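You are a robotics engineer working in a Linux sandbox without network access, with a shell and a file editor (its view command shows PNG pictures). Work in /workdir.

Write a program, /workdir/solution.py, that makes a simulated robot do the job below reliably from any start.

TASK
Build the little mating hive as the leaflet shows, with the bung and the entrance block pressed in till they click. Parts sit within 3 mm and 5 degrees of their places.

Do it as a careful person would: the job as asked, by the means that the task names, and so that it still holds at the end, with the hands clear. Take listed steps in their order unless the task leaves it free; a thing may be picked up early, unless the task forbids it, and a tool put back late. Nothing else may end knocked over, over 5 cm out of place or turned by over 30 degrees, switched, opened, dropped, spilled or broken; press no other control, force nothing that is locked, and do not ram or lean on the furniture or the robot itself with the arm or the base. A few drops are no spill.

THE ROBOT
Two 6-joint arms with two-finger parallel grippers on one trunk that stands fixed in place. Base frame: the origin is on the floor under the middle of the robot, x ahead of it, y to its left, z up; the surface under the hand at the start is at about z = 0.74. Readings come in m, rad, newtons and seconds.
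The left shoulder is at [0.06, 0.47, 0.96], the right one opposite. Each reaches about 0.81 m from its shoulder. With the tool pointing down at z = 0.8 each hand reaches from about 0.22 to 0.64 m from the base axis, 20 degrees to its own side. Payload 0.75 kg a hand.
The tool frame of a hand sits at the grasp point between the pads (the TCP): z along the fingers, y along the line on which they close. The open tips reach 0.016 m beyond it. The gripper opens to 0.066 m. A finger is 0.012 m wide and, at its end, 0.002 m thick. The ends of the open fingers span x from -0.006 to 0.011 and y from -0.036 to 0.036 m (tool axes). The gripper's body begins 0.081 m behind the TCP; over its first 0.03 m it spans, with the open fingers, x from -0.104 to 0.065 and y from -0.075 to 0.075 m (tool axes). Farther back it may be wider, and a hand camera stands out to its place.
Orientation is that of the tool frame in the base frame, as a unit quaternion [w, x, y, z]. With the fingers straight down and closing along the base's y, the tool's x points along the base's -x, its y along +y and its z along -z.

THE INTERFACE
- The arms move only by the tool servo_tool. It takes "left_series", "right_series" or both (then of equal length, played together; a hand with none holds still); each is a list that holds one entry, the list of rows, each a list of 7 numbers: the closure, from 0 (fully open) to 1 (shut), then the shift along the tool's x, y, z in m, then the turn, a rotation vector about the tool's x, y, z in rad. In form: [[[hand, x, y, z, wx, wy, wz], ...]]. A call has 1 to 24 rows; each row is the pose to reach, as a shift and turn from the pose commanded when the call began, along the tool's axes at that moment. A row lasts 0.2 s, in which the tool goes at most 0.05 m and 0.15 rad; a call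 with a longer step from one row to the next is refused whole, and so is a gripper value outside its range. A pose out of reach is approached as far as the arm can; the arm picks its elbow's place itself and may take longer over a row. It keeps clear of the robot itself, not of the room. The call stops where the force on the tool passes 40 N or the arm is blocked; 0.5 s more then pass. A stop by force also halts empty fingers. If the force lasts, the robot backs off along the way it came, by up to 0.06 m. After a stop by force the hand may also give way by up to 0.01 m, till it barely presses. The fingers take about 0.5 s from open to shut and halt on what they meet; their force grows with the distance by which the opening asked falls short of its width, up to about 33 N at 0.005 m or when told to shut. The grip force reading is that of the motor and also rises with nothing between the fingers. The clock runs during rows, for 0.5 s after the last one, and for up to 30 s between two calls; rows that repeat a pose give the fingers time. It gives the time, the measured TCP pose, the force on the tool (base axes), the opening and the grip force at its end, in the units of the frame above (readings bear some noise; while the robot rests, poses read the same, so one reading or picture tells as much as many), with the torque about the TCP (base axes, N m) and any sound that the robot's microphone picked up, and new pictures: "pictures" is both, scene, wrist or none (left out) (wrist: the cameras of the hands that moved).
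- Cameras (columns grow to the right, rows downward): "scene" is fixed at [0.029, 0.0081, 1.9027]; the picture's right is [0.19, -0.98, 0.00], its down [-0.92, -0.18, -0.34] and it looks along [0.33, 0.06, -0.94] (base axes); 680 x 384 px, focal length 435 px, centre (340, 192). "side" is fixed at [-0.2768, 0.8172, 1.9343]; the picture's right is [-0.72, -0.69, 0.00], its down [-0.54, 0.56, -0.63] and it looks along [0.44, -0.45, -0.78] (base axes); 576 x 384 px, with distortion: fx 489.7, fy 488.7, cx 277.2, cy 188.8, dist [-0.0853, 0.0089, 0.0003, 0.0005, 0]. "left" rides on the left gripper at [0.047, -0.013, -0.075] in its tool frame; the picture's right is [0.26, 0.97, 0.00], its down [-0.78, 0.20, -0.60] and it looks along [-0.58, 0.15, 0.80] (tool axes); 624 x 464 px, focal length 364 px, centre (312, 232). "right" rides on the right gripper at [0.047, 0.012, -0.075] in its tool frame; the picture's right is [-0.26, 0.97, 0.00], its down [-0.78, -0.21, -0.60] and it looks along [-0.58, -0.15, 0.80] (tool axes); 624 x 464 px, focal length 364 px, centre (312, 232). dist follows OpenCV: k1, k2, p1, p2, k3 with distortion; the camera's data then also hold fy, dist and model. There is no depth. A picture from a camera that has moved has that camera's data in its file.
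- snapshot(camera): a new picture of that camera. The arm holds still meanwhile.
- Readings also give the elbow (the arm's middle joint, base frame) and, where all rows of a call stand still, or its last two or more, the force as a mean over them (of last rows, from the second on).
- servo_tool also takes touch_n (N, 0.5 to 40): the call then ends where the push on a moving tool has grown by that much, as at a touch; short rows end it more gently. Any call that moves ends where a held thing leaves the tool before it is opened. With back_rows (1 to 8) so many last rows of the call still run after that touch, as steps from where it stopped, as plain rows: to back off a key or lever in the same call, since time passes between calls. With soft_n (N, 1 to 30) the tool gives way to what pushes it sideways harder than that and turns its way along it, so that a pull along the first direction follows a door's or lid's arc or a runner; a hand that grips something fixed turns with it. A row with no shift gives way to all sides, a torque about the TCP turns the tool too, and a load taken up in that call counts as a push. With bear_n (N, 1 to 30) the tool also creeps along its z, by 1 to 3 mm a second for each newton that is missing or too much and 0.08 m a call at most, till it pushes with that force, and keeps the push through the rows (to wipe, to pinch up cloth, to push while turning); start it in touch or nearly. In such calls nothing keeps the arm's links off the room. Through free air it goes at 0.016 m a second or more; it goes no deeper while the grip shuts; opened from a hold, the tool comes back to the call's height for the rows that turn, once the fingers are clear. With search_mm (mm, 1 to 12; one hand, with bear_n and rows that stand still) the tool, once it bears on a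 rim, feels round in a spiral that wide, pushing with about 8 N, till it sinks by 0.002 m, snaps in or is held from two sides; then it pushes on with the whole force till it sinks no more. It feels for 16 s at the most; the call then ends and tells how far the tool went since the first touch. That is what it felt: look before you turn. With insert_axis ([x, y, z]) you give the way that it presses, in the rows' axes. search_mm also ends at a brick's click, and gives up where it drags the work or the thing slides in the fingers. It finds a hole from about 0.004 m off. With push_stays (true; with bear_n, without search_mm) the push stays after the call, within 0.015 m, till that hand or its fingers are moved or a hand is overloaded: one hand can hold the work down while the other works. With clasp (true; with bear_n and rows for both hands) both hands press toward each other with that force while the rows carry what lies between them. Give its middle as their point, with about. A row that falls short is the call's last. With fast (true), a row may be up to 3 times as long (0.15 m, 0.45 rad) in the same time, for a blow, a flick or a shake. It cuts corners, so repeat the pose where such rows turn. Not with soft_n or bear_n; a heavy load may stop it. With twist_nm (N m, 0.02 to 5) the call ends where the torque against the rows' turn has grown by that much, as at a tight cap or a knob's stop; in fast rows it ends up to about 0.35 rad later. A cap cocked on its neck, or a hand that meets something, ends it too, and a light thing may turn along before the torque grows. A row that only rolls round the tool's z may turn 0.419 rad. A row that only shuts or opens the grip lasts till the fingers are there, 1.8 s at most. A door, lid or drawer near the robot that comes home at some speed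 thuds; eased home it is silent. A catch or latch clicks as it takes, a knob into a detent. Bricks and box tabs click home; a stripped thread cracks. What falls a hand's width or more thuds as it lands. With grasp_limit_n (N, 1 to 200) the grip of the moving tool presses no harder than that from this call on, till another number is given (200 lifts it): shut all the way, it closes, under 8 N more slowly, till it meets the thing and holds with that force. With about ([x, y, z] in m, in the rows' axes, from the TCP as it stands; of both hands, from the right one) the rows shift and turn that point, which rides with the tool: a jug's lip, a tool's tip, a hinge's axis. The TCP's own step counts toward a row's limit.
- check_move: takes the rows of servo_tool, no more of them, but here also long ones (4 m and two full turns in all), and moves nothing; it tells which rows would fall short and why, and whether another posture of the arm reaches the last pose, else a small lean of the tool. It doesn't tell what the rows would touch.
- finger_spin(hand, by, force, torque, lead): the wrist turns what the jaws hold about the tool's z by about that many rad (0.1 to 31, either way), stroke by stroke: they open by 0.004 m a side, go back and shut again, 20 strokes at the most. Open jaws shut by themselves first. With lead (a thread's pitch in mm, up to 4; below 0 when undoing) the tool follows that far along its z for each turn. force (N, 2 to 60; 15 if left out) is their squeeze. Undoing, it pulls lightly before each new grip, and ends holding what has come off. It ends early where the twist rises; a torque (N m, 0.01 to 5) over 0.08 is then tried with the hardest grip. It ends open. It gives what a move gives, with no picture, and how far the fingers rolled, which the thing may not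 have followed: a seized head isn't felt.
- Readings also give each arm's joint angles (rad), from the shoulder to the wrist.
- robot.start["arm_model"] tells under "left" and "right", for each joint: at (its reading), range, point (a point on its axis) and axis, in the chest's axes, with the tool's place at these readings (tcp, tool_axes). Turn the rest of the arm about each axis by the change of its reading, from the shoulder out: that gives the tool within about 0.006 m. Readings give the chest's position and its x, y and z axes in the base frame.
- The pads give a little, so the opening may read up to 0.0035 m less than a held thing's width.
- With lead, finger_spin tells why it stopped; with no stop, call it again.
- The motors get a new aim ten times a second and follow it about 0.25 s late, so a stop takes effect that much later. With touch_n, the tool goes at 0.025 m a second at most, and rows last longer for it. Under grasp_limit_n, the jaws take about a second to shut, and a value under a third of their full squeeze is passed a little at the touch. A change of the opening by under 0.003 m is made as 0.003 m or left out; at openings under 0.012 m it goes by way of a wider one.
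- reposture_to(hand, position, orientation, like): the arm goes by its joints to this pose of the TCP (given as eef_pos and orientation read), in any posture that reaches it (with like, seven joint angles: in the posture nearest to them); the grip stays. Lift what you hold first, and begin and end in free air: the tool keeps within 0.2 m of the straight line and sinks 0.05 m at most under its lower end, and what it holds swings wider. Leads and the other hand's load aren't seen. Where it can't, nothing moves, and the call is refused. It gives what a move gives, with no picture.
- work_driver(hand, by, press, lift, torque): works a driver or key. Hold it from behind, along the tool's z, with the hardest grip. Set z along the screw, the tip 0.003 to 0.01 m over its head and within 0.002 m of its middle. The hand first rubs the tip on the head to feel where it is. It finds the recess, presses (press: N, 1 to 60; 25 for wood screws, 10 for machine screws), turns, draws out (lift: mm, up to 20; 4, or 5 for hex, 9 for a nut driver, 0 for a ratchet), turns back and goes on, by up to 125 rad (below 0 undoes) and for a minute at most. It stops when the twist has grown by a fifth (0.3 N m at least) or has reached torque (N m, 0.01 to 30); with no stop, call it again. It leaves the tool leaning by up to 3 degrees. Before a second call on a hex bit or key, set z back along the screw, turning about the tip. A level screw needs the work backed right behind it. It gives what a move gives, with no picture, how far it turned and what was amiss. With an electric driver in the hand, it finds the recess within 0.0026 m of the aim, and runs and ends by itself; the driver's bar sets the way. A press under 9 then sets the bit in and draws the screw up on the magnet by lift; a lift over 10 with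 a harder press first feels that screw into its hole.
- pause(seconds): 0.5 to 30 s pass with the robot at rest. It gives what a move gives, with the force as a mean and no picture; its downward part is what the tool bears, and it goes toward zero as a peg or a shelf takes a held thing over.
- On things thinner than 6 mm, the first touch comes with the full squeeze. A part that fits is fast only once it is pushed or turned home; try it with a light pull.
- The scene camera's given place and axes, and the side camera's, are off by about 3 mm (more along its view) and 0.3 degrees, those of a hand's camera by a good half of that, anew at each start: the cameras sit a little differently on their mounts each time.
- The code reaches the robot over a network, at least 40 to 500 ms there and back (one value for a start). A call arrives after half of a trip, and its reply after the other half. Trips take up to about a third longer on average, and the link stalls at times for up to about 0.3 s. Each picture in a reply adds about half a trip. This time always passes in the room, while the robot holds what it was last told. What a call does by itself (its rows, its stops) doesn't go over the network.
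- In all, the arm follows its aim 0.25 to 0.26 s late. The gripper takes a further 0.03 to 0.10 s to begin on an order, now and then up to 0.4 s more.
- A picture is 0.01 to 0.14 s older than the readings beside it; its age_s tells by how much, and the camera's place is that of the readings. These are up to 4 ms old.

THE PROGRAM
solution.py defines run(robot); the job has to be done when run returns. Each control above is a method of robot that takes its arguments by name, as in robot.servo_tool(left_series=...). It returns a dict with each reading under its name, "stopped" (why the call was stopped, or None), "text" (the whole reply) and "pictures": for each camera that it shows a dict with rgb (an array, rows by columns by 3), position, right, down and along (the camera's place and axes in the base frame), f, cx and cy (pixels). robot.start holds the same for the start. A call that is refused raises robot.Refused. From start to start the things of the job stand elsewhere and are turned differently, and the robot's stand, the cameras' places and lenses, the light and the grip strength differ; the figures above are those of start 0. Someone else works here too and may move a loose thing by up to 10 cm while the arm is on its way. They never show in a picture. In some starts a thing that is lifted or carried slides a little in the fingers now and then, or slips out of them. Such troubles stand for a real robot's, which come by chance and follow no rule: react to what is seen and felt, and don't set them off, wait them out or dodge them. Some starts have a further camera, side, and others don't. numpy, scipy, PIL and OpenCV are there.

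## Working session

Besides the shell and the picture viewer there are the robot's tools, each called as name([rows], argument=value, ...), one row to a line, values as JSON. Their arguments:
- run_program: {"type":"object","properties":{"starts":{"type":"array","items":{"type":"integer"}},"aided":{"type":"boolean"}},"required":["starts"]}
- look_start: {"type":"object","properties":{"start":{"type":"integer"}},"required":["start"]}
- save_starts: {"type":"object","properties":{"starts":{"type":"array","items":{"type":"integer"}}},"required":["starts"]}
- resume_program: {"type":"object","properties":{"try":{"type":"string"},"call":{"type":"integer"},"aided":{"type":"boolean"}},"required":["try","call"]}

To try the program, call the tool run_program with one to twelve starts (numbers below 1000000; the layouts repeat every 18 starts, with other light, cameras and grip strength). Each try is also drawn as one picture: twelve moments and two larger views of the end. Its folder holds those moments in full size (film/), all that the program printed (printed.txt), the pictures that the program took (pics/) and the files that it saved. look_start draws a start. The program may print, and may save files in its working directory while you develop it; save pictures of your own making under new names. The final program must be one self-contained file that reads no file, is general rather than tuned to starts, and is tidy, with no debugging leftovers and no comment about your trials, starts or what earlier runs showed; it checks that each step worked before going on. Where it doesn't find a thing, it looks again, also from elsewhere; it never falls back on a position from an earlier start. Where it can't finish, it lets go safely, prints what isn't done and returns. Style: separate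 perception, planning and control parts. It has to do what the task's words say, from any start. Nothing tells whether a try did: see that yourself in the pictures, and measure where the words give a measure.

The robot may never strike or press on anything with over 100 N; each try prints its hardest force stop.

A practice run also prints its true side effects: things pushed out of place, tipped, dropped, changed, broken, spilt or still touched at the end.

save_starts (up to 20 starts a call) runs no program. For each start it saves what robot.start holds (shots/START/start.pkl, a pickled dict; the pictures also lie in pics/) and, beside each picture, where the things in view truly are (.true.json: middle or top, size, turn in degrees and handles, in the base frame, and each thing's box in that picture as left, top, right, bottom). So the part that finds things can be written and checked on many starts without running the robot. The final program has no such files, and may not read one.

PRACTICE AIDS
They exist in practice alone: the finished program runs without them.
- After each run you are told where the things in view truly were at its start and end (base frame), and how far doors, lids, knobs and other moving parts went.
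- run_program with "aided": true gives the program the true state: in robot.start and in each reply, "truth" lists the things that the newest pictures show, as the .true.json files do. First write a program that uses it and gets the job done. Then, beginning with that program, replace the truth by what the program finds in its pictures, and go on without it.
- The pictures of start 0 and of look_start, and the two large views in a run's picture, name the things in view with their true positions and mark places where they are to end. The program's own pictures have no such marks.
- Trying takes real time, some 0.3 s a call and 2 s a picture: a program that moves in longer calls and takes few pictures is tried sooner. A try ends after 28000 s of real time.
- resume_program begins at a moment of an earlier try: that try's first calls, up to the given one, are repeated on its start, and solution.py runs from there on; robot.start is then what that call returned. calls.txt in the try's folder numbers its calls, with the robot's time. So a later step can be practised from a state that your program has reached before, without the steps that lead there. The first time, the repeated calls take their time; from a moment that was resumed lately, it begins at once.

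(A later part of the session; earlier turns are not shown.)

```bash
cd /workdir && wc -l dev/src/*.py && cat dev/src/10_geometry.py dev/src/20_models.py
```

```text
  103 dev/src/10_geometry.py
  240 dev/src/20_models.py
  314 dev/src/30_perception.py
  119 dev/src/35_survey.py
  128 dev/src/40_planning.py
  344 dev/src/45_plans.py
  182 dev/src/50_control.py
  509 dev/src/60_job.py
 1939 total
"""Builds the little mating hive with two soft arms and their cameras.

The hive floor is drawn to a station near the left arm, which fits every part
in the leaflet's order. The right arm hands it what it cannot reach, watches
each fit from the side and backs the hive while the entrance block is pressed.

Parts of this file: geometry, models, perception, planning, control, the job.
Lengths are metres, except in the shape tables, which are millimetres.
"""
import functools
import heapq
import itertools

import cv2
import numpy as np
from scipy.spatial.transform import Rotation


# ============================================================ geometry

def pose(rotation=None, position=(0, 0, 0)):
    """A 4x4 pose, or a stack of them."""
    rotation = np.eye(3) if rotation is None else np.asarray(rotation)
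    position = np.asarray(position, float)
    out = np.zeros(np.broadcast_shapes(rotation.shape[:-2], position.shape[:-1]) + (4, 4))
    out[..., :3, :3], out[..., :3, 3], out[..., 3, 3] = rotation, position, 1
    return out


def turn(axis, angle):
    """The pose that turns about x, y or z (axis 0, 1 or 2)."""
    i, j = (axis + 1) % 3, (axis + 2) % 3
    out = np.zeros(np.shape(angle) + (4, 4))
    out[..., axis, axis] = out[..., 3, 3] = 1
    out[..., i, i] = out[..., j, j] = np.cos(angle)
    out[..., j, i] = np.sin(angle)
    out[..., i, j] = -np.sin(angle)
    return out


def shift(x=0.0, y=0.0, z=0.0):
    return pose(None, np.stack(np.broadcast_arrays(x, y, z), -1))


def mm(x=0.0, y=0.0, z=0.0):
    return shift(x / 1000, y / 1000, z / 1000)


def inverse(T):
    back = np.swapaxes(T[..., :3, :3], -1, -2)
    return pose(back, -(back @ T[..., :3, 3:])[..., 0])


def apply(T, points):
    return np.asarray(points) @ np.swapaxes(T[..., :3, :3], -1, -2) + T[..., None, :3, 3]


def from_vector(v):
    """The pose given by a shift and a rotation vector."""
    return pose(Rotation.from_rotvec(v[3:]).as_matrix(), v[:3])


def to_vector(T):
    return np.r_[T[:3, 3], Rotation.from_matrix(T[:3, :3]).as_rotvec()]


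def difference(goal, now):
    """The shift and rotation vector, in base axes, from one pose to another."""
    return to_vector(pose(goal[:3, :3] @ now[:3, :3].T, goal[:3, 3] - now[:3, 3]))


def blend(start, end, share):
    step = difference(end, start) * share
    return pose(from_vector(step)[:3, :3] @ start[:3, :3], start[:3, 3] + step[:3])


def line(start, end, step=0.01):
    """Poses from start to end, the start left out."""
    way = difference(end, start)
    count = int(max(np.linalg.norm(way[:3]), 0.15 * np.linalg.norm(way[3:])) / step) + 1
    return np.array([blend(start, end, (k + 1) / count) for k in range(count)])


def adjoint(T):
    """Carries a small motion given in the frame T into T's parent frame."""
    out = np.zeros((6, 6))
    out[:3, :3] = out[3:, 3:] = T[:3, :3]
    out[:3, 3:] = np.cross(T[:3, 3], T[:3, :3].T).T
    return out


def yaw_of(T):
    return np.arctan2(T[..., 1, 0], T[..., 0, 0])


def wrap(angle):
    return (angle + np.pi) % (2 * np.pi) - np.pi


def on_table(x, y, yaw):
    return shift(x, y, TABLE) @ turn(2, yaw)


# ============================================================ models

TABLE = 0.74
HANDS = ('left', 'right')
DOWN = np.diag([-1.0, 1.0, -1.0, 1.0])


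class Shape:
    """A part made of boxes and round pieces, with the edges a camera can see.

    boxes: (x0, x1, y0, y1, z0, z1, material); material None cuts away.
    rounds: (radius, z0, z1) about the z axis.  rings: (x, radius, z) edges.
    bulk: coarser boxes for collision tests, if the boxes are too many.
    spots: (x, y, z, material) colours seen from above, besides those of the boxes' tops.
    """

    PIECE = 12

    def __init__(self, boxes=(), rounds=(), rings=(), bulk=None, spots=(), upright_edges=True):
        spans = np.sort(np.array([b[:6] for b in boxes], float).reshape(-1, 3, 2))
        edges = self._box_edges(spans, [b[6] for b in boxes]) if boxes else []
        edges = [e for e in edges if upright_edges or e[0, 2] == e[1, 2]]
        pieces, owners = [], []
        for number, (a, b) in enumerate(edges):
            cuts = np.linspace(a, b, int(np.ceil(np.linalg.norm(b - a) / self.PIECE)) + 1)
            pieces += zip(cuts[:-1], cuts[1:])
            owners += [number] * (len(cuts) - 1)
        for number, (x, radius, z) in enumerate(rings):
            for k, a in enumerate(np.arange(16) * np.pi / 8):
                middle = np.array([x + radius * np.cos(a), radius * np.sin(a), z])
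                half = np.array([-np.sin(a), np.cos(a), 0]) * radius * 0.15
                pieces.append((middle - half, middle + half))
                owners.append(len(edges) + 4 * number + k // 4)
        self.pieces, self.owners = np.array(pieces) / 1000, np.array(owners)
        self.solids = spans[[b[6] is not None for b in boxes]] / 1000
        self.rounds = np.array(rounds, float).reshape(-1, 3) / 1000
        self.bulk = self.solids if bulk is None else np.sort(np.reshape(bulk, (-1, 3, 2))) / 1000
        self.bounds = np.stack([self.bulk[..., 0].min(0), self.bulk[..., 1].max(0)], -1)
        self.skin = skin(self.bulk)
        spots = list(spots)
        for (xs, ys, zs), box in zip(spans, boxes):
            across = [np.linspace(*s, 2 * int(np.ptp(s) ** 0.5 / 4 + 1) + 1)[1::2] for s in (xs, ys)]
            spots += [(x, y, zs[1], box[6]) for x, y in itertools.product(*across) if box[6]]
        self.spots, self.materials = np.array([s[:3] for s in spots]) / 1000, [s[3] for s in spots]

    @staticmethod
    def _box_edges(spans, materials):
        """Edges of the union of the boxes, and seams between materials."""
        grid = [np.unique(spans[:, a]) for a in range(3)]
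        names = [None] + sorted({m for m in materials if m})
        cells = np.zeros([len(g) + 1 for g in grid], int)
        for span, material in zip(spans, materials):
            where = tuple(slice(*(np.searchsorted(grid[a], span[a]) + 1)) for a in range(3))
            cells[where] = names.index(material)
        edges = []
        for axis in range(3):
            u, v = [k for k in range(3) if k != axis]
            c = cells.transpose(u, v, axis)
            a, b, d, e = c[:-1, :-1], c[1:, :-1], c[1:, 1:], c[:-1, 1:]
            flat = ((a == b) & (d == e)) | ((a == e) & (b == d))
            kind = (~flat & (a * b * d * e == 0)) * (1 + a + 8 * b + 64 * d + 512 * e)
            for i, j in zip(*np.nonzero(kind.any(2))):
                breaks = np.nonzero(np.diff(kind[i, j]))[0]
                for k0, k1 in zip(breaks[:-1], breaks[1:]):
                    if kind[i, j, k0 + 1]:
                        edge = np.zeros((2, 3))
                        edge[:, u], edge[:, v] = grid[u][i], grid[v][j]
                        edge[:, axis] = grid[axis][[k0, k1]]
                        edges.append(edge)
        return edges


def skin(boxes, step=0.024):
    """Points spread over the faces of some boxes."""
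    points = []
    for box in boxes:
        axes = [np.linspace(low, high, int((high - low) / step) + 2) for low, high in box]
        grid = np.stack(np.meshgrid(*axes), -1).reshape(-1, 3)
        points.append(grid[((grid == box[:, 0]) | (grid == box[:, 1])).any(1)])
    return np.concatenate(points)


CORNERS = list(itertools.product((-1, 1), (-1, 1)))


def floor_shape():
    base = [(-125, 125, -78, 78, 0, 15, 'pine'), (-55, 55, -108, -78, 0, 14, 'yellow')]
    post = [(99, 120.1, 51.7, 72.9), (94, 99, 64.9, 72.9), (112.1, 120.1, 46.8, 51.7),
            (94, 101.9, 46.8, 51.7), (94, 99, 51.7, 54.7)]
    posts = [(i * a, i * b, j * c, j * d, 15, 140, 'beech')
             for i, j in CORNERS for a, b, c, d in post]
    bulk = [b[:6] for b in base] + [(i * 94, i * 120, j * 47, j * 73, 15, 140) for i, j in CORNERS]
    return Shape(base + posts, bulk=bulk)


def long_wall_shape(inward, paint, cuts=()):
    y0, y1 = inward * 4.5, inward * 12.5
    teeth = [(-92, -87), (-69.3, -53.9), (-36.3, -20.9), (-3.3, 12.3), (29.8, 40.2), (53.9, 59)]
    boxes = [(-98, 98, -4.5, 4.5, 0, 100, paint), (-92, 59, y0, y1, 72, 84, 'beech')]
    boxes += [(a, b, y0, y1, 84, 89.7, 'beech') for a, b in teeth]
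    return Shape(boxes + list(cuts), bulk=[boxes[0][:6], (-92, 59, y0, y1, 72, 90)])


def rack_shape():
    rails = [(-121, 121, y + s * 5.5, y + s * 14.7, 8, 22, 'grey')
             for y in (-56, 0, 56) for s in (-1, 1)]
    return Shape([(-122, 122, -74, 74, 0, 8, 'grey')] + rails, bulk=[(-122, 122, -74, 74, 0, 22)])


def holder_shape():
    rails = [(-118, 118, s * 47, s * 58, 85, 96, 'grey') for s in (-1, 1)]
    legs = [(i * 107, i * 118, j * 47, j * 58, 6, 85, 'grey') for i, j in CORNERS]
    return Shape([(-118, 118, -58, 58, 0, 6, 'grey')] + rails + legs)


def frame_shape():
    top = (-8, 8, -54, 54, -14, 0, 'beech')
    bars = [(-8, 8, s * 37, s * 44, -90, -14, 'beech') for s in (-1, 1)]
    bars += [(-8, 8, -44, 44, -90, -83, 'beech'), (-1.5, 1.5, -37, 37, -83, -14, 'wax')]
    return Shape([top] + bars, bulk=[top[:6], (-8, 8, -44, 44, -90, -14)])


SHAPES = {
    'floor': floor_shape(),
    'rack': rack_shape(),
    'holder': holder_shape(),
    'back wall': long_wall_shape(-1, 'blue'),
    'front wall': long_wall_shape(1, 'yellow', [(-20.3, 20.3, -4.5, 4.5, 3.2, 13.2, None)]),
    'end wall': Shape([(-51, 51, -4.5, 4.5, 0, 100, 'white')]),
    'block': Shape([(-24, 24, -16, 0, 0, 16, 'red'), (-19.7, 19.7, 0, 9, 4, 12.2, 'pine')]),
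    'feeder': Shape([(-20, 20, -44, 44, 0, 80, 'green'), (-17.7, 17.7, -41.7, 41.7, 30, 80, None),
                     (-17, 17, -3, 3, 30, 96, 'green')], upright_edges=False,
                    spots=[(15 * i, 39 * j, z, 'green') for i, j in CORNERS for z in (0, 80)]),
    'excluder': Shape([(-6, 6, -54, 54, -14, 0, 'white'), (-2, 2, -46, 46, -97, -14, 'steel')]),
    'frame': frame_shape(),
    'crown': Shape([(-111, 111, -45.5, 45.5, 0, 8, 'pine'), (-92.5, 92.5, -64, 64, 0, 8, 'pine'),
                    (-38.5, 38.5, -8.6, 8.6, 8, 22, 'beech')],
                   rings=[(78, 12.4, 8)], spots=[(78, 0, 8, 'shade')]),
    'bung': Shape(rounds=[(15.6, 7.6, 19.4), (13.6, 19.4, 21.4), (11.8, 0, 7.6)],
                  rings=[(0, 13.8, 21.5), (0, 15.75, 19.5), (0, 15.75, 7.5)],
                  bulk=[(-14, 14, -14, 14, 0, 21.5)],
                  spots=[(6 * i, 6 * j, 21.5, 'brown') for i, j in CORNERS]),
    'roof': Shape([(-128.5, 128.5, -81.5, 81.5, 0, 28.7, 'red'),
                   (-109.5, 109.5, -9.4, 9.4, 28.7, 46, 'red')]),
}

# The leaflet's steps: name, shape, and place on the floor (x to the right, y to the back).
QUARTER = turn(2, np.pi / 2)
LEAFLET = [
    ('back wall', 'back wall', mm(0, 59.8, 15.8)),
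    ('left wall', 'end wall', mm(-107, 0, 15.8) @ QUARTER),
    ('right wall', 'end wall', mm(107, 0, 15.8) @ QUARTER),
    ('front wall', 'front wall', mm(0, -59.8, 15.8)),
    ('block', 'block', mm(0, -64.3, 15.8)),
    ('feeder', 'feeder', mm(78.5, 0, 15.8)),
    ('excluder', 'excluder', mm(47, 0, 113.8)),
    ('frame 1', 'frame', mm(-78, 0, 113.8)),
    ('frame 2', 'frame', mm(-45, 0, 113.8)),
    ('frame 3', 'frame', mm(-12, 0, 113.8)),
    ('frame 4', 'frame', mm(21, 0, 113.8)),
    ('crown', 'crown', mm(0, 0, 115.8)),
    ('bung', 'bung', mm(78, 0, 116.3)),
    ('roof', 'roof', mm(0, 0, 120)),
]
PLACES = {name: place for name, _, place in LEAFLET}

# The slots of the two stands in which parts are delivered.
SLOTS = {
    'back wall': ('rack', mm(0, 56, 8)),
    'front wall': ('rack', mm(0, 0, 8)),
    'left wall': ('rack', mm(-68, -56, 8)),
    'right wall': ('rack', mm(68, -56, 8)),
    'excluder': ('holder', mm(94, 0, 110)),
    'frame 1': ('holder', mm(47, 0, 110)),
    'frame 2': ('holder', mm(0, 0, 110)),
    'frame 3': ('holder', mm(-47, 0, 110)),
    'frame 4': ('holder', mm(-94, 0, 110)),
}

# The gripper in its tool frame: a finger is a stack of (z0, z1, x0, x1, thickness).
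FULL_OPENING = 0.066
FINGER = np.array([(6, 16, -4, 9, 5), (-4, 6, -9, 12, 8), (-16, -4, -14, 16, 13),
                   (-30, -16, -21, 23, 19), (-52, -30, -30, 31, 25), (-76, -52, -23, 23, 25)]) / 1000
HAND_BOXES = np.array([(-26, 26, -76, 76, -102, -76), (44, 68, -26, 26, -90, -62),
                       (-108, -45, -30, 30, -138, -93), (-45, 45, -26, 26, -135, -84),
                       (-32, 32, -32, 32, -200, -135)]).reshape(-1, 3, 2) / 1000


def gripper_boxes(opening):
    fingers = [[(x0, x1), sorted((s * opening / 2, s * (opening / 2 + thickness))), (z0, z1)]
               for s in (-1, 1) for z0, z1, x0, x1, thickness in FINGER]
    return np.concatenate([fingers, HAND_BOXES])


class Kinematics:
    """Forward and inverse kinematics of one arm, for single poses or stacks."""

    UPPER, FORE, HAND = (0.0596, 0.3), 0.3, 0.1997
    LOW = np.array([-2.9, -1.7, 0.3, -2.85, 0.05, -2.85])
    HIGH = np.array([2.9, 1.15, 2.95, 2.85, 2.1, 2.85])

    def __init__(self, hand):
        self.sign = -1 if hand == 'left' else 1
        self.shoulder = np.array([0.06, -0.47 * self.sign, 0.96])

    def frames(self, q):
        """The frames of the six joints and of the tool."""
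        q = np.moveaxis(np.asarray(q, float), -1, 0)
        links = [turn(2, self.sign * q[0]), turn(1, q[1]),
                 shift(self.UPPER[0], 0, self.UPPER[1]) @ turn(1, q[2]), turn(2, self.sign * q[3]),
                 shift(z=self.FORE) @ turn(1, q[4]), turn(2, self.sign * q[5]), shift(z=self.HAND)]
        return list(itertools.accumulate(links, np.matmul, initial=shift(*self.shoulder)))[1:]

    def forward(self, q):
        return self.frames(q)[-1]

    def jacobian(self, q, at=None):
        """The motion of a point on the hand, the TCP if left out, for each joint."""
        frames = self.frames(q)
        at = frames[-1][:3, 3] if at is None else at
        axes = [f[:3, k] * (self.sign if k == 2 else 1) for f, k in zip(frames, (2, 1, 1, 2, 1, 2))]
        return np.array([np.r_[np.cross(a, at - f[:3, 3]), a] for a, f in zip(axes, frames)]).T

    def inverse(self, T):
        """Joint angles for tool poses; NaN where the arm doesn't reach."""
        x, y, z = np.moveaxis(T[..., :3, 3] - self.HAND * T[..., :3, 2] - self.shoulder, -1, 0)
        upper, bend = np.hypot(*self.UPPER), np.arctan2(*self.UPPER)
        cosine = (x * x + y * y + z * z - upper ** 2 - self.FORE ** 2) / (2 * upper * self.FORE)
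        elbow = np.arccos(np.clip(cosine, -1, 1))
        lift = np.arctan2(np.hypot(x, y), z) - np.arctan2(self.FORE * np.sin(elbow),
                                                          upper + self.FORE * np.cos(elbow))
        waist = np.arctan2(y, x)
        M = np.swapaxes(turn(2, waist) @ turn(1, lift + elbow), -1, -2) @ T
        q = np.stack([self.sign * waist, lift - bend, elbow + bend,
                      self.sign * np.arctan2(M[..., 1, 2], M[..., 0, 2]),
                      np.arccos(np.clip(M[..., 2, 2], -1, 1)),
                      self.sign * np.arctan2(M[..., 2, 1], -M[..., 2, 0])], -1)
        return np.where(((q > self.LOW) & (q < self.HIGH)).all(-1, keepdims=True), q, np.nan)
```

```bash
cd /workdir && cat dev/src/30_perception.py
```

```text
# ============================================================ perception

class Thing:
    """A part or stand. It rests on the table (parent None), on a thing, or in a hand."""

    def __init__(self, name, kind, states):
        self.name, self.kind, self.shape, self.states = name, kind, SHAPES[kind], states
        self.parent = self.local = None


class Hand:
    """An arm as the cameras know it.

    Its true joint angles are the readings plus a lasting offset and a part
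    that drifts with the posture; its camera sits slightly off its mount.
    """

    def __init__(self, name, offset, drift, mount):
        self.name, self.kin = name, Kinematics(name)
        self.offset, self.drift, self.mount = offset, drift, mount
        self.q = self.q_seen = self.camera = None
        self.opening = FULL_OPENING


class Picture:
    def __init__(self, data, hand=None):
        self.hand, self.rgb, self.focal = hand, data['rgb'], data['f']
        axes = Rotation.from_matrix(np.array([data['right'], data['down'], data['along']]).T)
        self.given = pose(axes.as_matrix(), data['position'])
        self.centre = np.array([data['cx'], data['cy']]) - 0.5
        self.size = np.array(self.rgb.shape[1::-1])
        image = cv2.GaussianBlur(self.rgb.astype('f4'), (0, 0), 0.6)
        self.image = 2 * image - image.mean(2, keepdims=True)

    def project(self, camera, points):
        seen = apply(inverse(camera), points)
        return seen[..., :2] / np.maximum(seen[..., 2:], 1e-3) * self.focal + self.centre, seen

    def edge_peaks(self, pixels, halves, reach, count):
        """The strongest edges across each piece of outline: normals, distances, strengths."""
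        normals = halves[:, ::-1] * [-1, 1] / np.linalg.norm(halves, axis=1)[:, None]
        steps = np.arange(-reach - 1.5, reach + 1.6, 0.5)
        grid = (pixels[:, None, None] + np.linspace(-1, 1, 5)[:, None, None] * halves[:, None, None]
                + steps[:, None] * normals[:, None, None]).reshape(-1, len(steps), 2).astype('f4')
        strips = cv2.remap(self.image, grid, None, cv2.INTER_CUBIC, borderMode=cv2.BORDER_REPLICATE)
        strips = strips.reshape(len(pixels), 5, len(steps), 3)
        slopes = strips[:, :, 2:] - strips[:, :, :-2]
        slope = np.linalg.norm(slopes.mean(1), axis=2)
        level = slope / (np.linalg.norm(slopes, axis=3).mean(1) + 1e-3)
        before, here, after = slope[:, :-2], slope[:, 1:-1], slope[:, 2:]
        strength = (here > before) * (here >= after) * here ** 2 / (here ** 2 + 25) * level[:, 1:-1] ** 4
        where = steps[2:-2] + 0.25 * (before - after) / np.minimum(before - 2 * here + after, -1e-6)
        best = np.argsort(-strength * (1 - 0.5 * np.abs(steps[2:-2]) / reach), axis=1)[:, :count]
        return normals, np.take_along_axis(where, best, 1), np.take_along_axis(strength, best, 1)


def crosses_boxes(eye, rays, boxes):
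    """For each ray from the eye: does it pass through one of the boxes before its end?"""
    t = (boxes - eye[:, None])[None] / np.where(np.abs(rays) < 1e-9, 1e-9, rays)[:, None, :, None]
    enter = np.minimum(t[..., 0], t[..., 1]).max(2)
    leave = np.maximum(t[..., 0], t[..., 1]).min(2)
    return ((enter < leave) & (enter < 1) & (leave > 0)).any(1)


def crosses_rounds(eye, rays, rounds):
    hit = np.zeros(len(rays), bool)
    a, b = (rays[:, :2] ** 2).sum(1), rays[:, :2] @ eye[:2]
    for radius, *heights in rounds:
        root = np.sqrt(np.maximum(b * b - a * (eye[:2] @ eye[:2] - radius ** 2), 0))
        t = np.sort((heights - eye[2]) / (rays[:, 2:] + 1e-9))
        enter = np.maximum((-b - root) / a, t[:, 0])
        hit |= (enter < np.minimum((root - b) / a, t[:, 1])) & (enter < 1)
    return hit


class World:
    """One Kalman filter over the poses of all things and the errors of both arms."""

    OFFSET = np.array([0.02, 0.015, 0.02, 0.035, 0.025, 0.04])
    DRIFT = np.array([0.002, 0.003, 0.004, 0.004, 0.005, 0.004])
    MOUNT = np.array([0.0015, 0.0015, 0.002, 0.003, 0.003, 0.003])
    ACCEPT = 0.7

    def __init__(self):
        blocks = (slice(k, k + 6) for k in itertools.count(0, 6))
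        kinds = [(k, k) for k in ('floor', 'rack', 'holder')] + [step[:2] for step in LEAFLET]
        self.things = {name: Thing(name, kind, next(blocks)) for name, kind in kinds}
        self.hands = {name: Hand(name, *itertools.islice(blocks, 3)) for name in HANDS}
        self.x = np.zeros(next(blocks).start)
        self.P = np.zeros((len(self.x), len(self.x)))
        self.random = np.random.default_rng(0)
        self.keep_out, self.front_edge, self.left_edge = [], None, None
        for hand in self.hands.values():
            for states, spread in ((hand.offset, self.OFFSET), (hand.drift, self.DRIFT),
                                   (hand.mount, self.MOUNT)):
                self.P[states, states] = np.diag(spread ** 2)

    def __getitem__(self, name):
        return self.things[name]

    def other(self, hand):
        return self.hands[HANDS[1 - HANDS.index(hand.name)]]

    def known(self):
        return [thing for thing in self.things.values() if thing.local is not None]

    def lying(self):
        return [thing for thing in self.known() if thing.parent is None]

    def riders(self, body):
        """Everything that rests on a thing or is held in a hand."""
        near = [thing for thing in self.known() if thing.parent is body]
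        return near + [rider for thing in near for rider in self.riders(thing)]

    def correction(self, hand, x=None):
        x = self.x if x is None else x
        return x[hand.offset] + x[hand.drift]

    def joints(self, hand, x=None):
        return hand.q + self.correction(hand, x)

    def pose(self, body, x=None):
        x = self.x if x is None else x
        if body is None:
            return np.eye(4)
        if isinstance(body, Hand):
            return body.kin.forward(self.joints(body, x))
        return self.pose(body.parent, x) @ body.local @ from_vector(x[body.states])

    def relative(self, body, frame):
        return inverse(self.pose(frame)) @ self.pose(body)

    def camera(self, picture, x=None):
        x, hand = self.x if x is None else x, picture.hand
        if hand is None:
            return picture.given
        return self.pose(hand, x) @ hand.camera @ from_vector(x[hand.mount])

    def put(self, thing, parent, local, spread, about=np.eye(4)):
        """Starts afresh on a thing's pose; the spread is meant in its frame `about`."""
        thing.parent, thing.local = parent, local
        self.x[thing.states] = self.P[thing.states] = self.P[:, thing.states] = 0
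        self.doubt(thing, spread, about)

    def doubt(self, thing, spread, about=np.eye(4)):
        root = adjoint(about) * spread
        self.P[thing.states, thing.states] += root @ root.T

    def age(self, hand):
        """Lets the drifting part of an arm's error change with the way it has gone."""
        if hand.q_seen is not None:
            keep = np.exp(-np.linalg.norm(hand.q - hand.q_seen) / 2)
            self.x[hand.drift] *= keep
            self.P[hand.drift] *= keep
            self.P[:, hand.drift] *= keep
            self.P[hand.drift, hand.drift] += np.diag((1 - keep ** 2) * self.DRIFT ** 2 + 0.0004 ** 2)
        hand.q_seen = hand.q

    def _motion(self, body, x):
        """How each state moves a body: a 6 x N matrix of small motions in the base frame."""
        if isinstance(body, Thing):
            motion = self._motion(body.parent, x)
            motion[:, body.states] = adjoint(self.pose(body, x))
            return motion
        motion = np.zeros((6, len(x)))
        if body is not None:
            jacobian = body.kin.jacobian(self.joints(body, x), np.zeros(3))
            motion[:, body.offset] = motion[:, body.drift] = jacobian
        return motion

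    def hidden(self, eye, points, x):
        hidden = np.zeros(len(points), bool)
        for body in self.known() + list(self.hands.values()):
            back = inverse(self.pose(body, x))
            start = apply(back, [eye])[0]
            rays = apply(back, points) - start
            if isinstance(body, Hand):
                boxes = gripper_boxes(body.opening) + np.array([0.002, 0.0005, 0.002])[:, None] * [-1, 1]
                boxes = boxes[((start < boxes[..., 0]) | (start > boxes[..., 1])).any(1)]
                hidden |= crosses_boxes(start, rays, boxes)
                continue
            near = ~hidden & crosses_boxes(start, rays, body.shape.bounds[None] + [-0.002, 0.002])
            if near.any():
                hidden[near] = (crosses_boxes(start, rays[near], body.shape.solids + [8e-5, -8e-5])
                                | crosses_rounds(start, rays[near], body.shape.rounds))
        return hidden

    def outline(self, thing, picture, x):
        """The visible pieces of a thing's edges: middles, half lengths, and their edges' numbers."""
        camera = self.camera(picture, x)
        ends = apply(self.pose(thing, x), thing.shape.pieces)
        pixels, seen = picture.project(camera, ends)
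        length = np.linalg.norm(pixels[:, 1] - pixels[:, 0], axis=1) * (seen[..., 2].min(1) > 0.02)
        counts = np.clip(np.round(length / 14), length > 2.5, 6).astype(int)
        piece = np.repeat(np.arange(len(ends)), counts)
        share = (np.arange(len(piece)) - (np.cumsum(counts) - counts)[piece] + 0.5) / counts[piece]
        along = ends[piece, 1] - ends[piece, 0]
        middles, halves = ends[piece, 0] + along * share[:, None], along * 0.35 / counts[piece, None]
        pixels = picture.project(camera, middles)[0]
        keep = ((pixels > 4) & (pixels < picture.size - 5)).all(1)
        if keep.any():
            tips = np.concatenate([(middles + halves)[keep], (middles - halves)[keep]])
            keep[keep] = ~self.hidden(camera[:3, 3], tips, x).reshape(2, -1).any(0)
        return middles[keep], halves[keep], thing.shape.owners[piece[keep]]

    def _measure(self, things, pictures, x, reach, count):
        """Edges found near the outlines at the state x, and how the states move the outlines."""
        rows = []
        for picture in pictures:
            camera = self.camera(picture, x)
            own = self._motion(picture.hand, x)
            if picture.hand:
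                own[:, picture.hand.mount] = adjoint(camera)
            for number, thing in enumerate(things):
                middles, halves, owners = self.outline(thing, picture, x)
                if not len(middles):
                    continue
                pixels, seen = picture.project(camera, middles)
                tangents = picture.project(camera, middles + halves)[0] - pixels
                normals, where, strength = picture.edge_peaks(pixels, tangents, reach, count)
                pull = np.c_[normals, -(normals * seen[:, :2]).sum(1) / seen[:, 2]]
                pull = pull * picture.focal / seen[:, 2:] @ camera[:3, :3].T
                slopes = np.c_[pull, np.cross(middles, pull)] @ (self._motion(thing, x) - own)
                weight = 1 / (1 + np.bincount(owners)[owners] / 6)
                rows.append((slopes, where, strength, weight, np.full(len(middles), number)))
        return [np.concatenate(column) for column in zip(*rows)]

    def fit(self, things, pictures):
        """Fits the things' edges to the pictures and returns the share of them that match, or 0.

        Many guesses drawn from the filter's doubt are improved side by side; the filter
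        takes up the best one if it matches well, and if the first thing, with its riders, does too.
        """
        self.report = 'unseen'
        values, vectors = np.linalg.eigh(self.P)
        root = vectors[:, values > 1e-13] * np.sqrt(values[values > 1e-13])
        z = np.zeros(root.shape[1])
        reach = 4
        for stage in range(5):
            data = self._measure(things, pictures, self.x + root @ z, reach, 2 + reach // 4)
            if not data or len(data[0]) < 10:
                return 0.0
            slopes, where, strength, weight, number = data
            slopes = slopes @ root
            if stage == 0:
                doubt = np.percentile(np.linalg.norm(slopes, axis=1), 75)
                reach = int(np.clip(2.5 * doubt + 4, 4, 45))
                if reach > 6:
                    continue
            gains, basis = np.linalg.eigh(slopes.T @ (slopes * weight[:, None]))
            basis = basis[:, gains > 0.02][:, -24:]
            guesses = (z @ basis)[None]
            if stage < 2 and reach > 4:
                drawn = self.random.normal(size=(4 * reach, basis.shape[1]))
                guesses = np.r_[guesses, drawn]
            best, information, hits = settle(slopes @ basis, where + (slopes @ z)[:, None], strength,
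                                              weight, guesses, min(reach / 4, 4))
            moved = np.percentile(np.abs(slopes @ (basis @ best - z)), 90)
            z, reach = basis @ best, 8 if moved > 4 else 4
            if moved < 0.5:
                break
        first = weight * np.array([t is things[0] or t in self.riders(things[0]) for t in things])[number]
        match = min(hits @ weight / weight.sum(), hits @ first / (first.sum() + 0.5) + 0.05)
        self.report = f'{match:.2f} chi {best @ best:.0f}/{len(best)} ' + ' '.join(
            f'{(hits * weight)[number == k].sum() / weight[number == k].sum():.2f}x{(number == k).sum()}' for k in np.unique(number))
        if match < self.ACCEPT or best @ best > 25 + 3 * len(best):
            return 0.0
        spread = root @ basis
        self.x = self.x + root @ z
        self.P = self.P - spread @ (np.eye(len(best)) - np.linalg.inv(information)) @ spread.T
        return match

    def search(self, things, pictures, parent, guesses, spread, about=np.eye(4)):
        """Tries the first of the things at several poses and keeps the best fit, if there is one."""
        thing = things[0]
        start = best = 0.0, self.x, self.P, thing.parent, thing.local
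        for local in guesses:
            self.x, self.P = start[1].copy(), start[2].copy()
            self.put(thing, parent, local, spread, about)
            match = self.fit(things, pictures)
            if match > best[0]:
                best = match, self.x, self.P, parent, local
            if match > 0.88:
                break
        match, self.x, self.P, thing.parent, thing.local = best
        return match

    def spread(self, body, frame, point=np.eye(4)):
        """How unsure the pose of a frame on one body is against another, in that frame's axes."""
        motion = adjoint(inverse(self.pose(body) @ point)) @ (self._motion(body, self.x) - self._motion(frame, self.x))
        return np.sqrt(np.abs(np.diag(motion @ self.P @ motion.T)))


def settle(slopes, where, strength, weight, guesses, blur, noise=0.35):
    """Draws each guess toward the edges near it, ever more narrowly, and keeps the best.

    The guesses are in units of their prior spread. Returns the best one, its
    information matrix, and how well it lays each piece of outline on an edge.
    """
    unit = np.eye(slopes.shape[1])
    outer = (slopes[:, :, None] * slopes[:, None]).reshape(len(slopes), -1)
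    for width in np.r_[np.geomspace(max(blur, 1), 0.5, 7), 0.5, 0.5]:
        near = strength * np.exp(-0.5 * ((where - (guesses @ slopes.T)[..., None]) / width) ** 2)
        total = near.sum(2)
        share = weight / (total + 0.15) / max(noise, 0.7 * width) ** 2
        score = np.log1p(total / 0.15) @ weight - 0.5 * (guesses ** 2).sum(1)
        information = ((total * share) @ outer).reshape(-1, *unit.shape) + unit
        pull = ((near * where).sum(2) * share) @ slopes
        order = np.argsort(-score)[:max(1, int(0.7 * len(score)))]
        guesses = np.linalg.solve(information[order], pull[order, :, None])[..., 0]
    best = order[0]
    return guesses[0], information[best], np.minimum(2 * total[best], 1)
```

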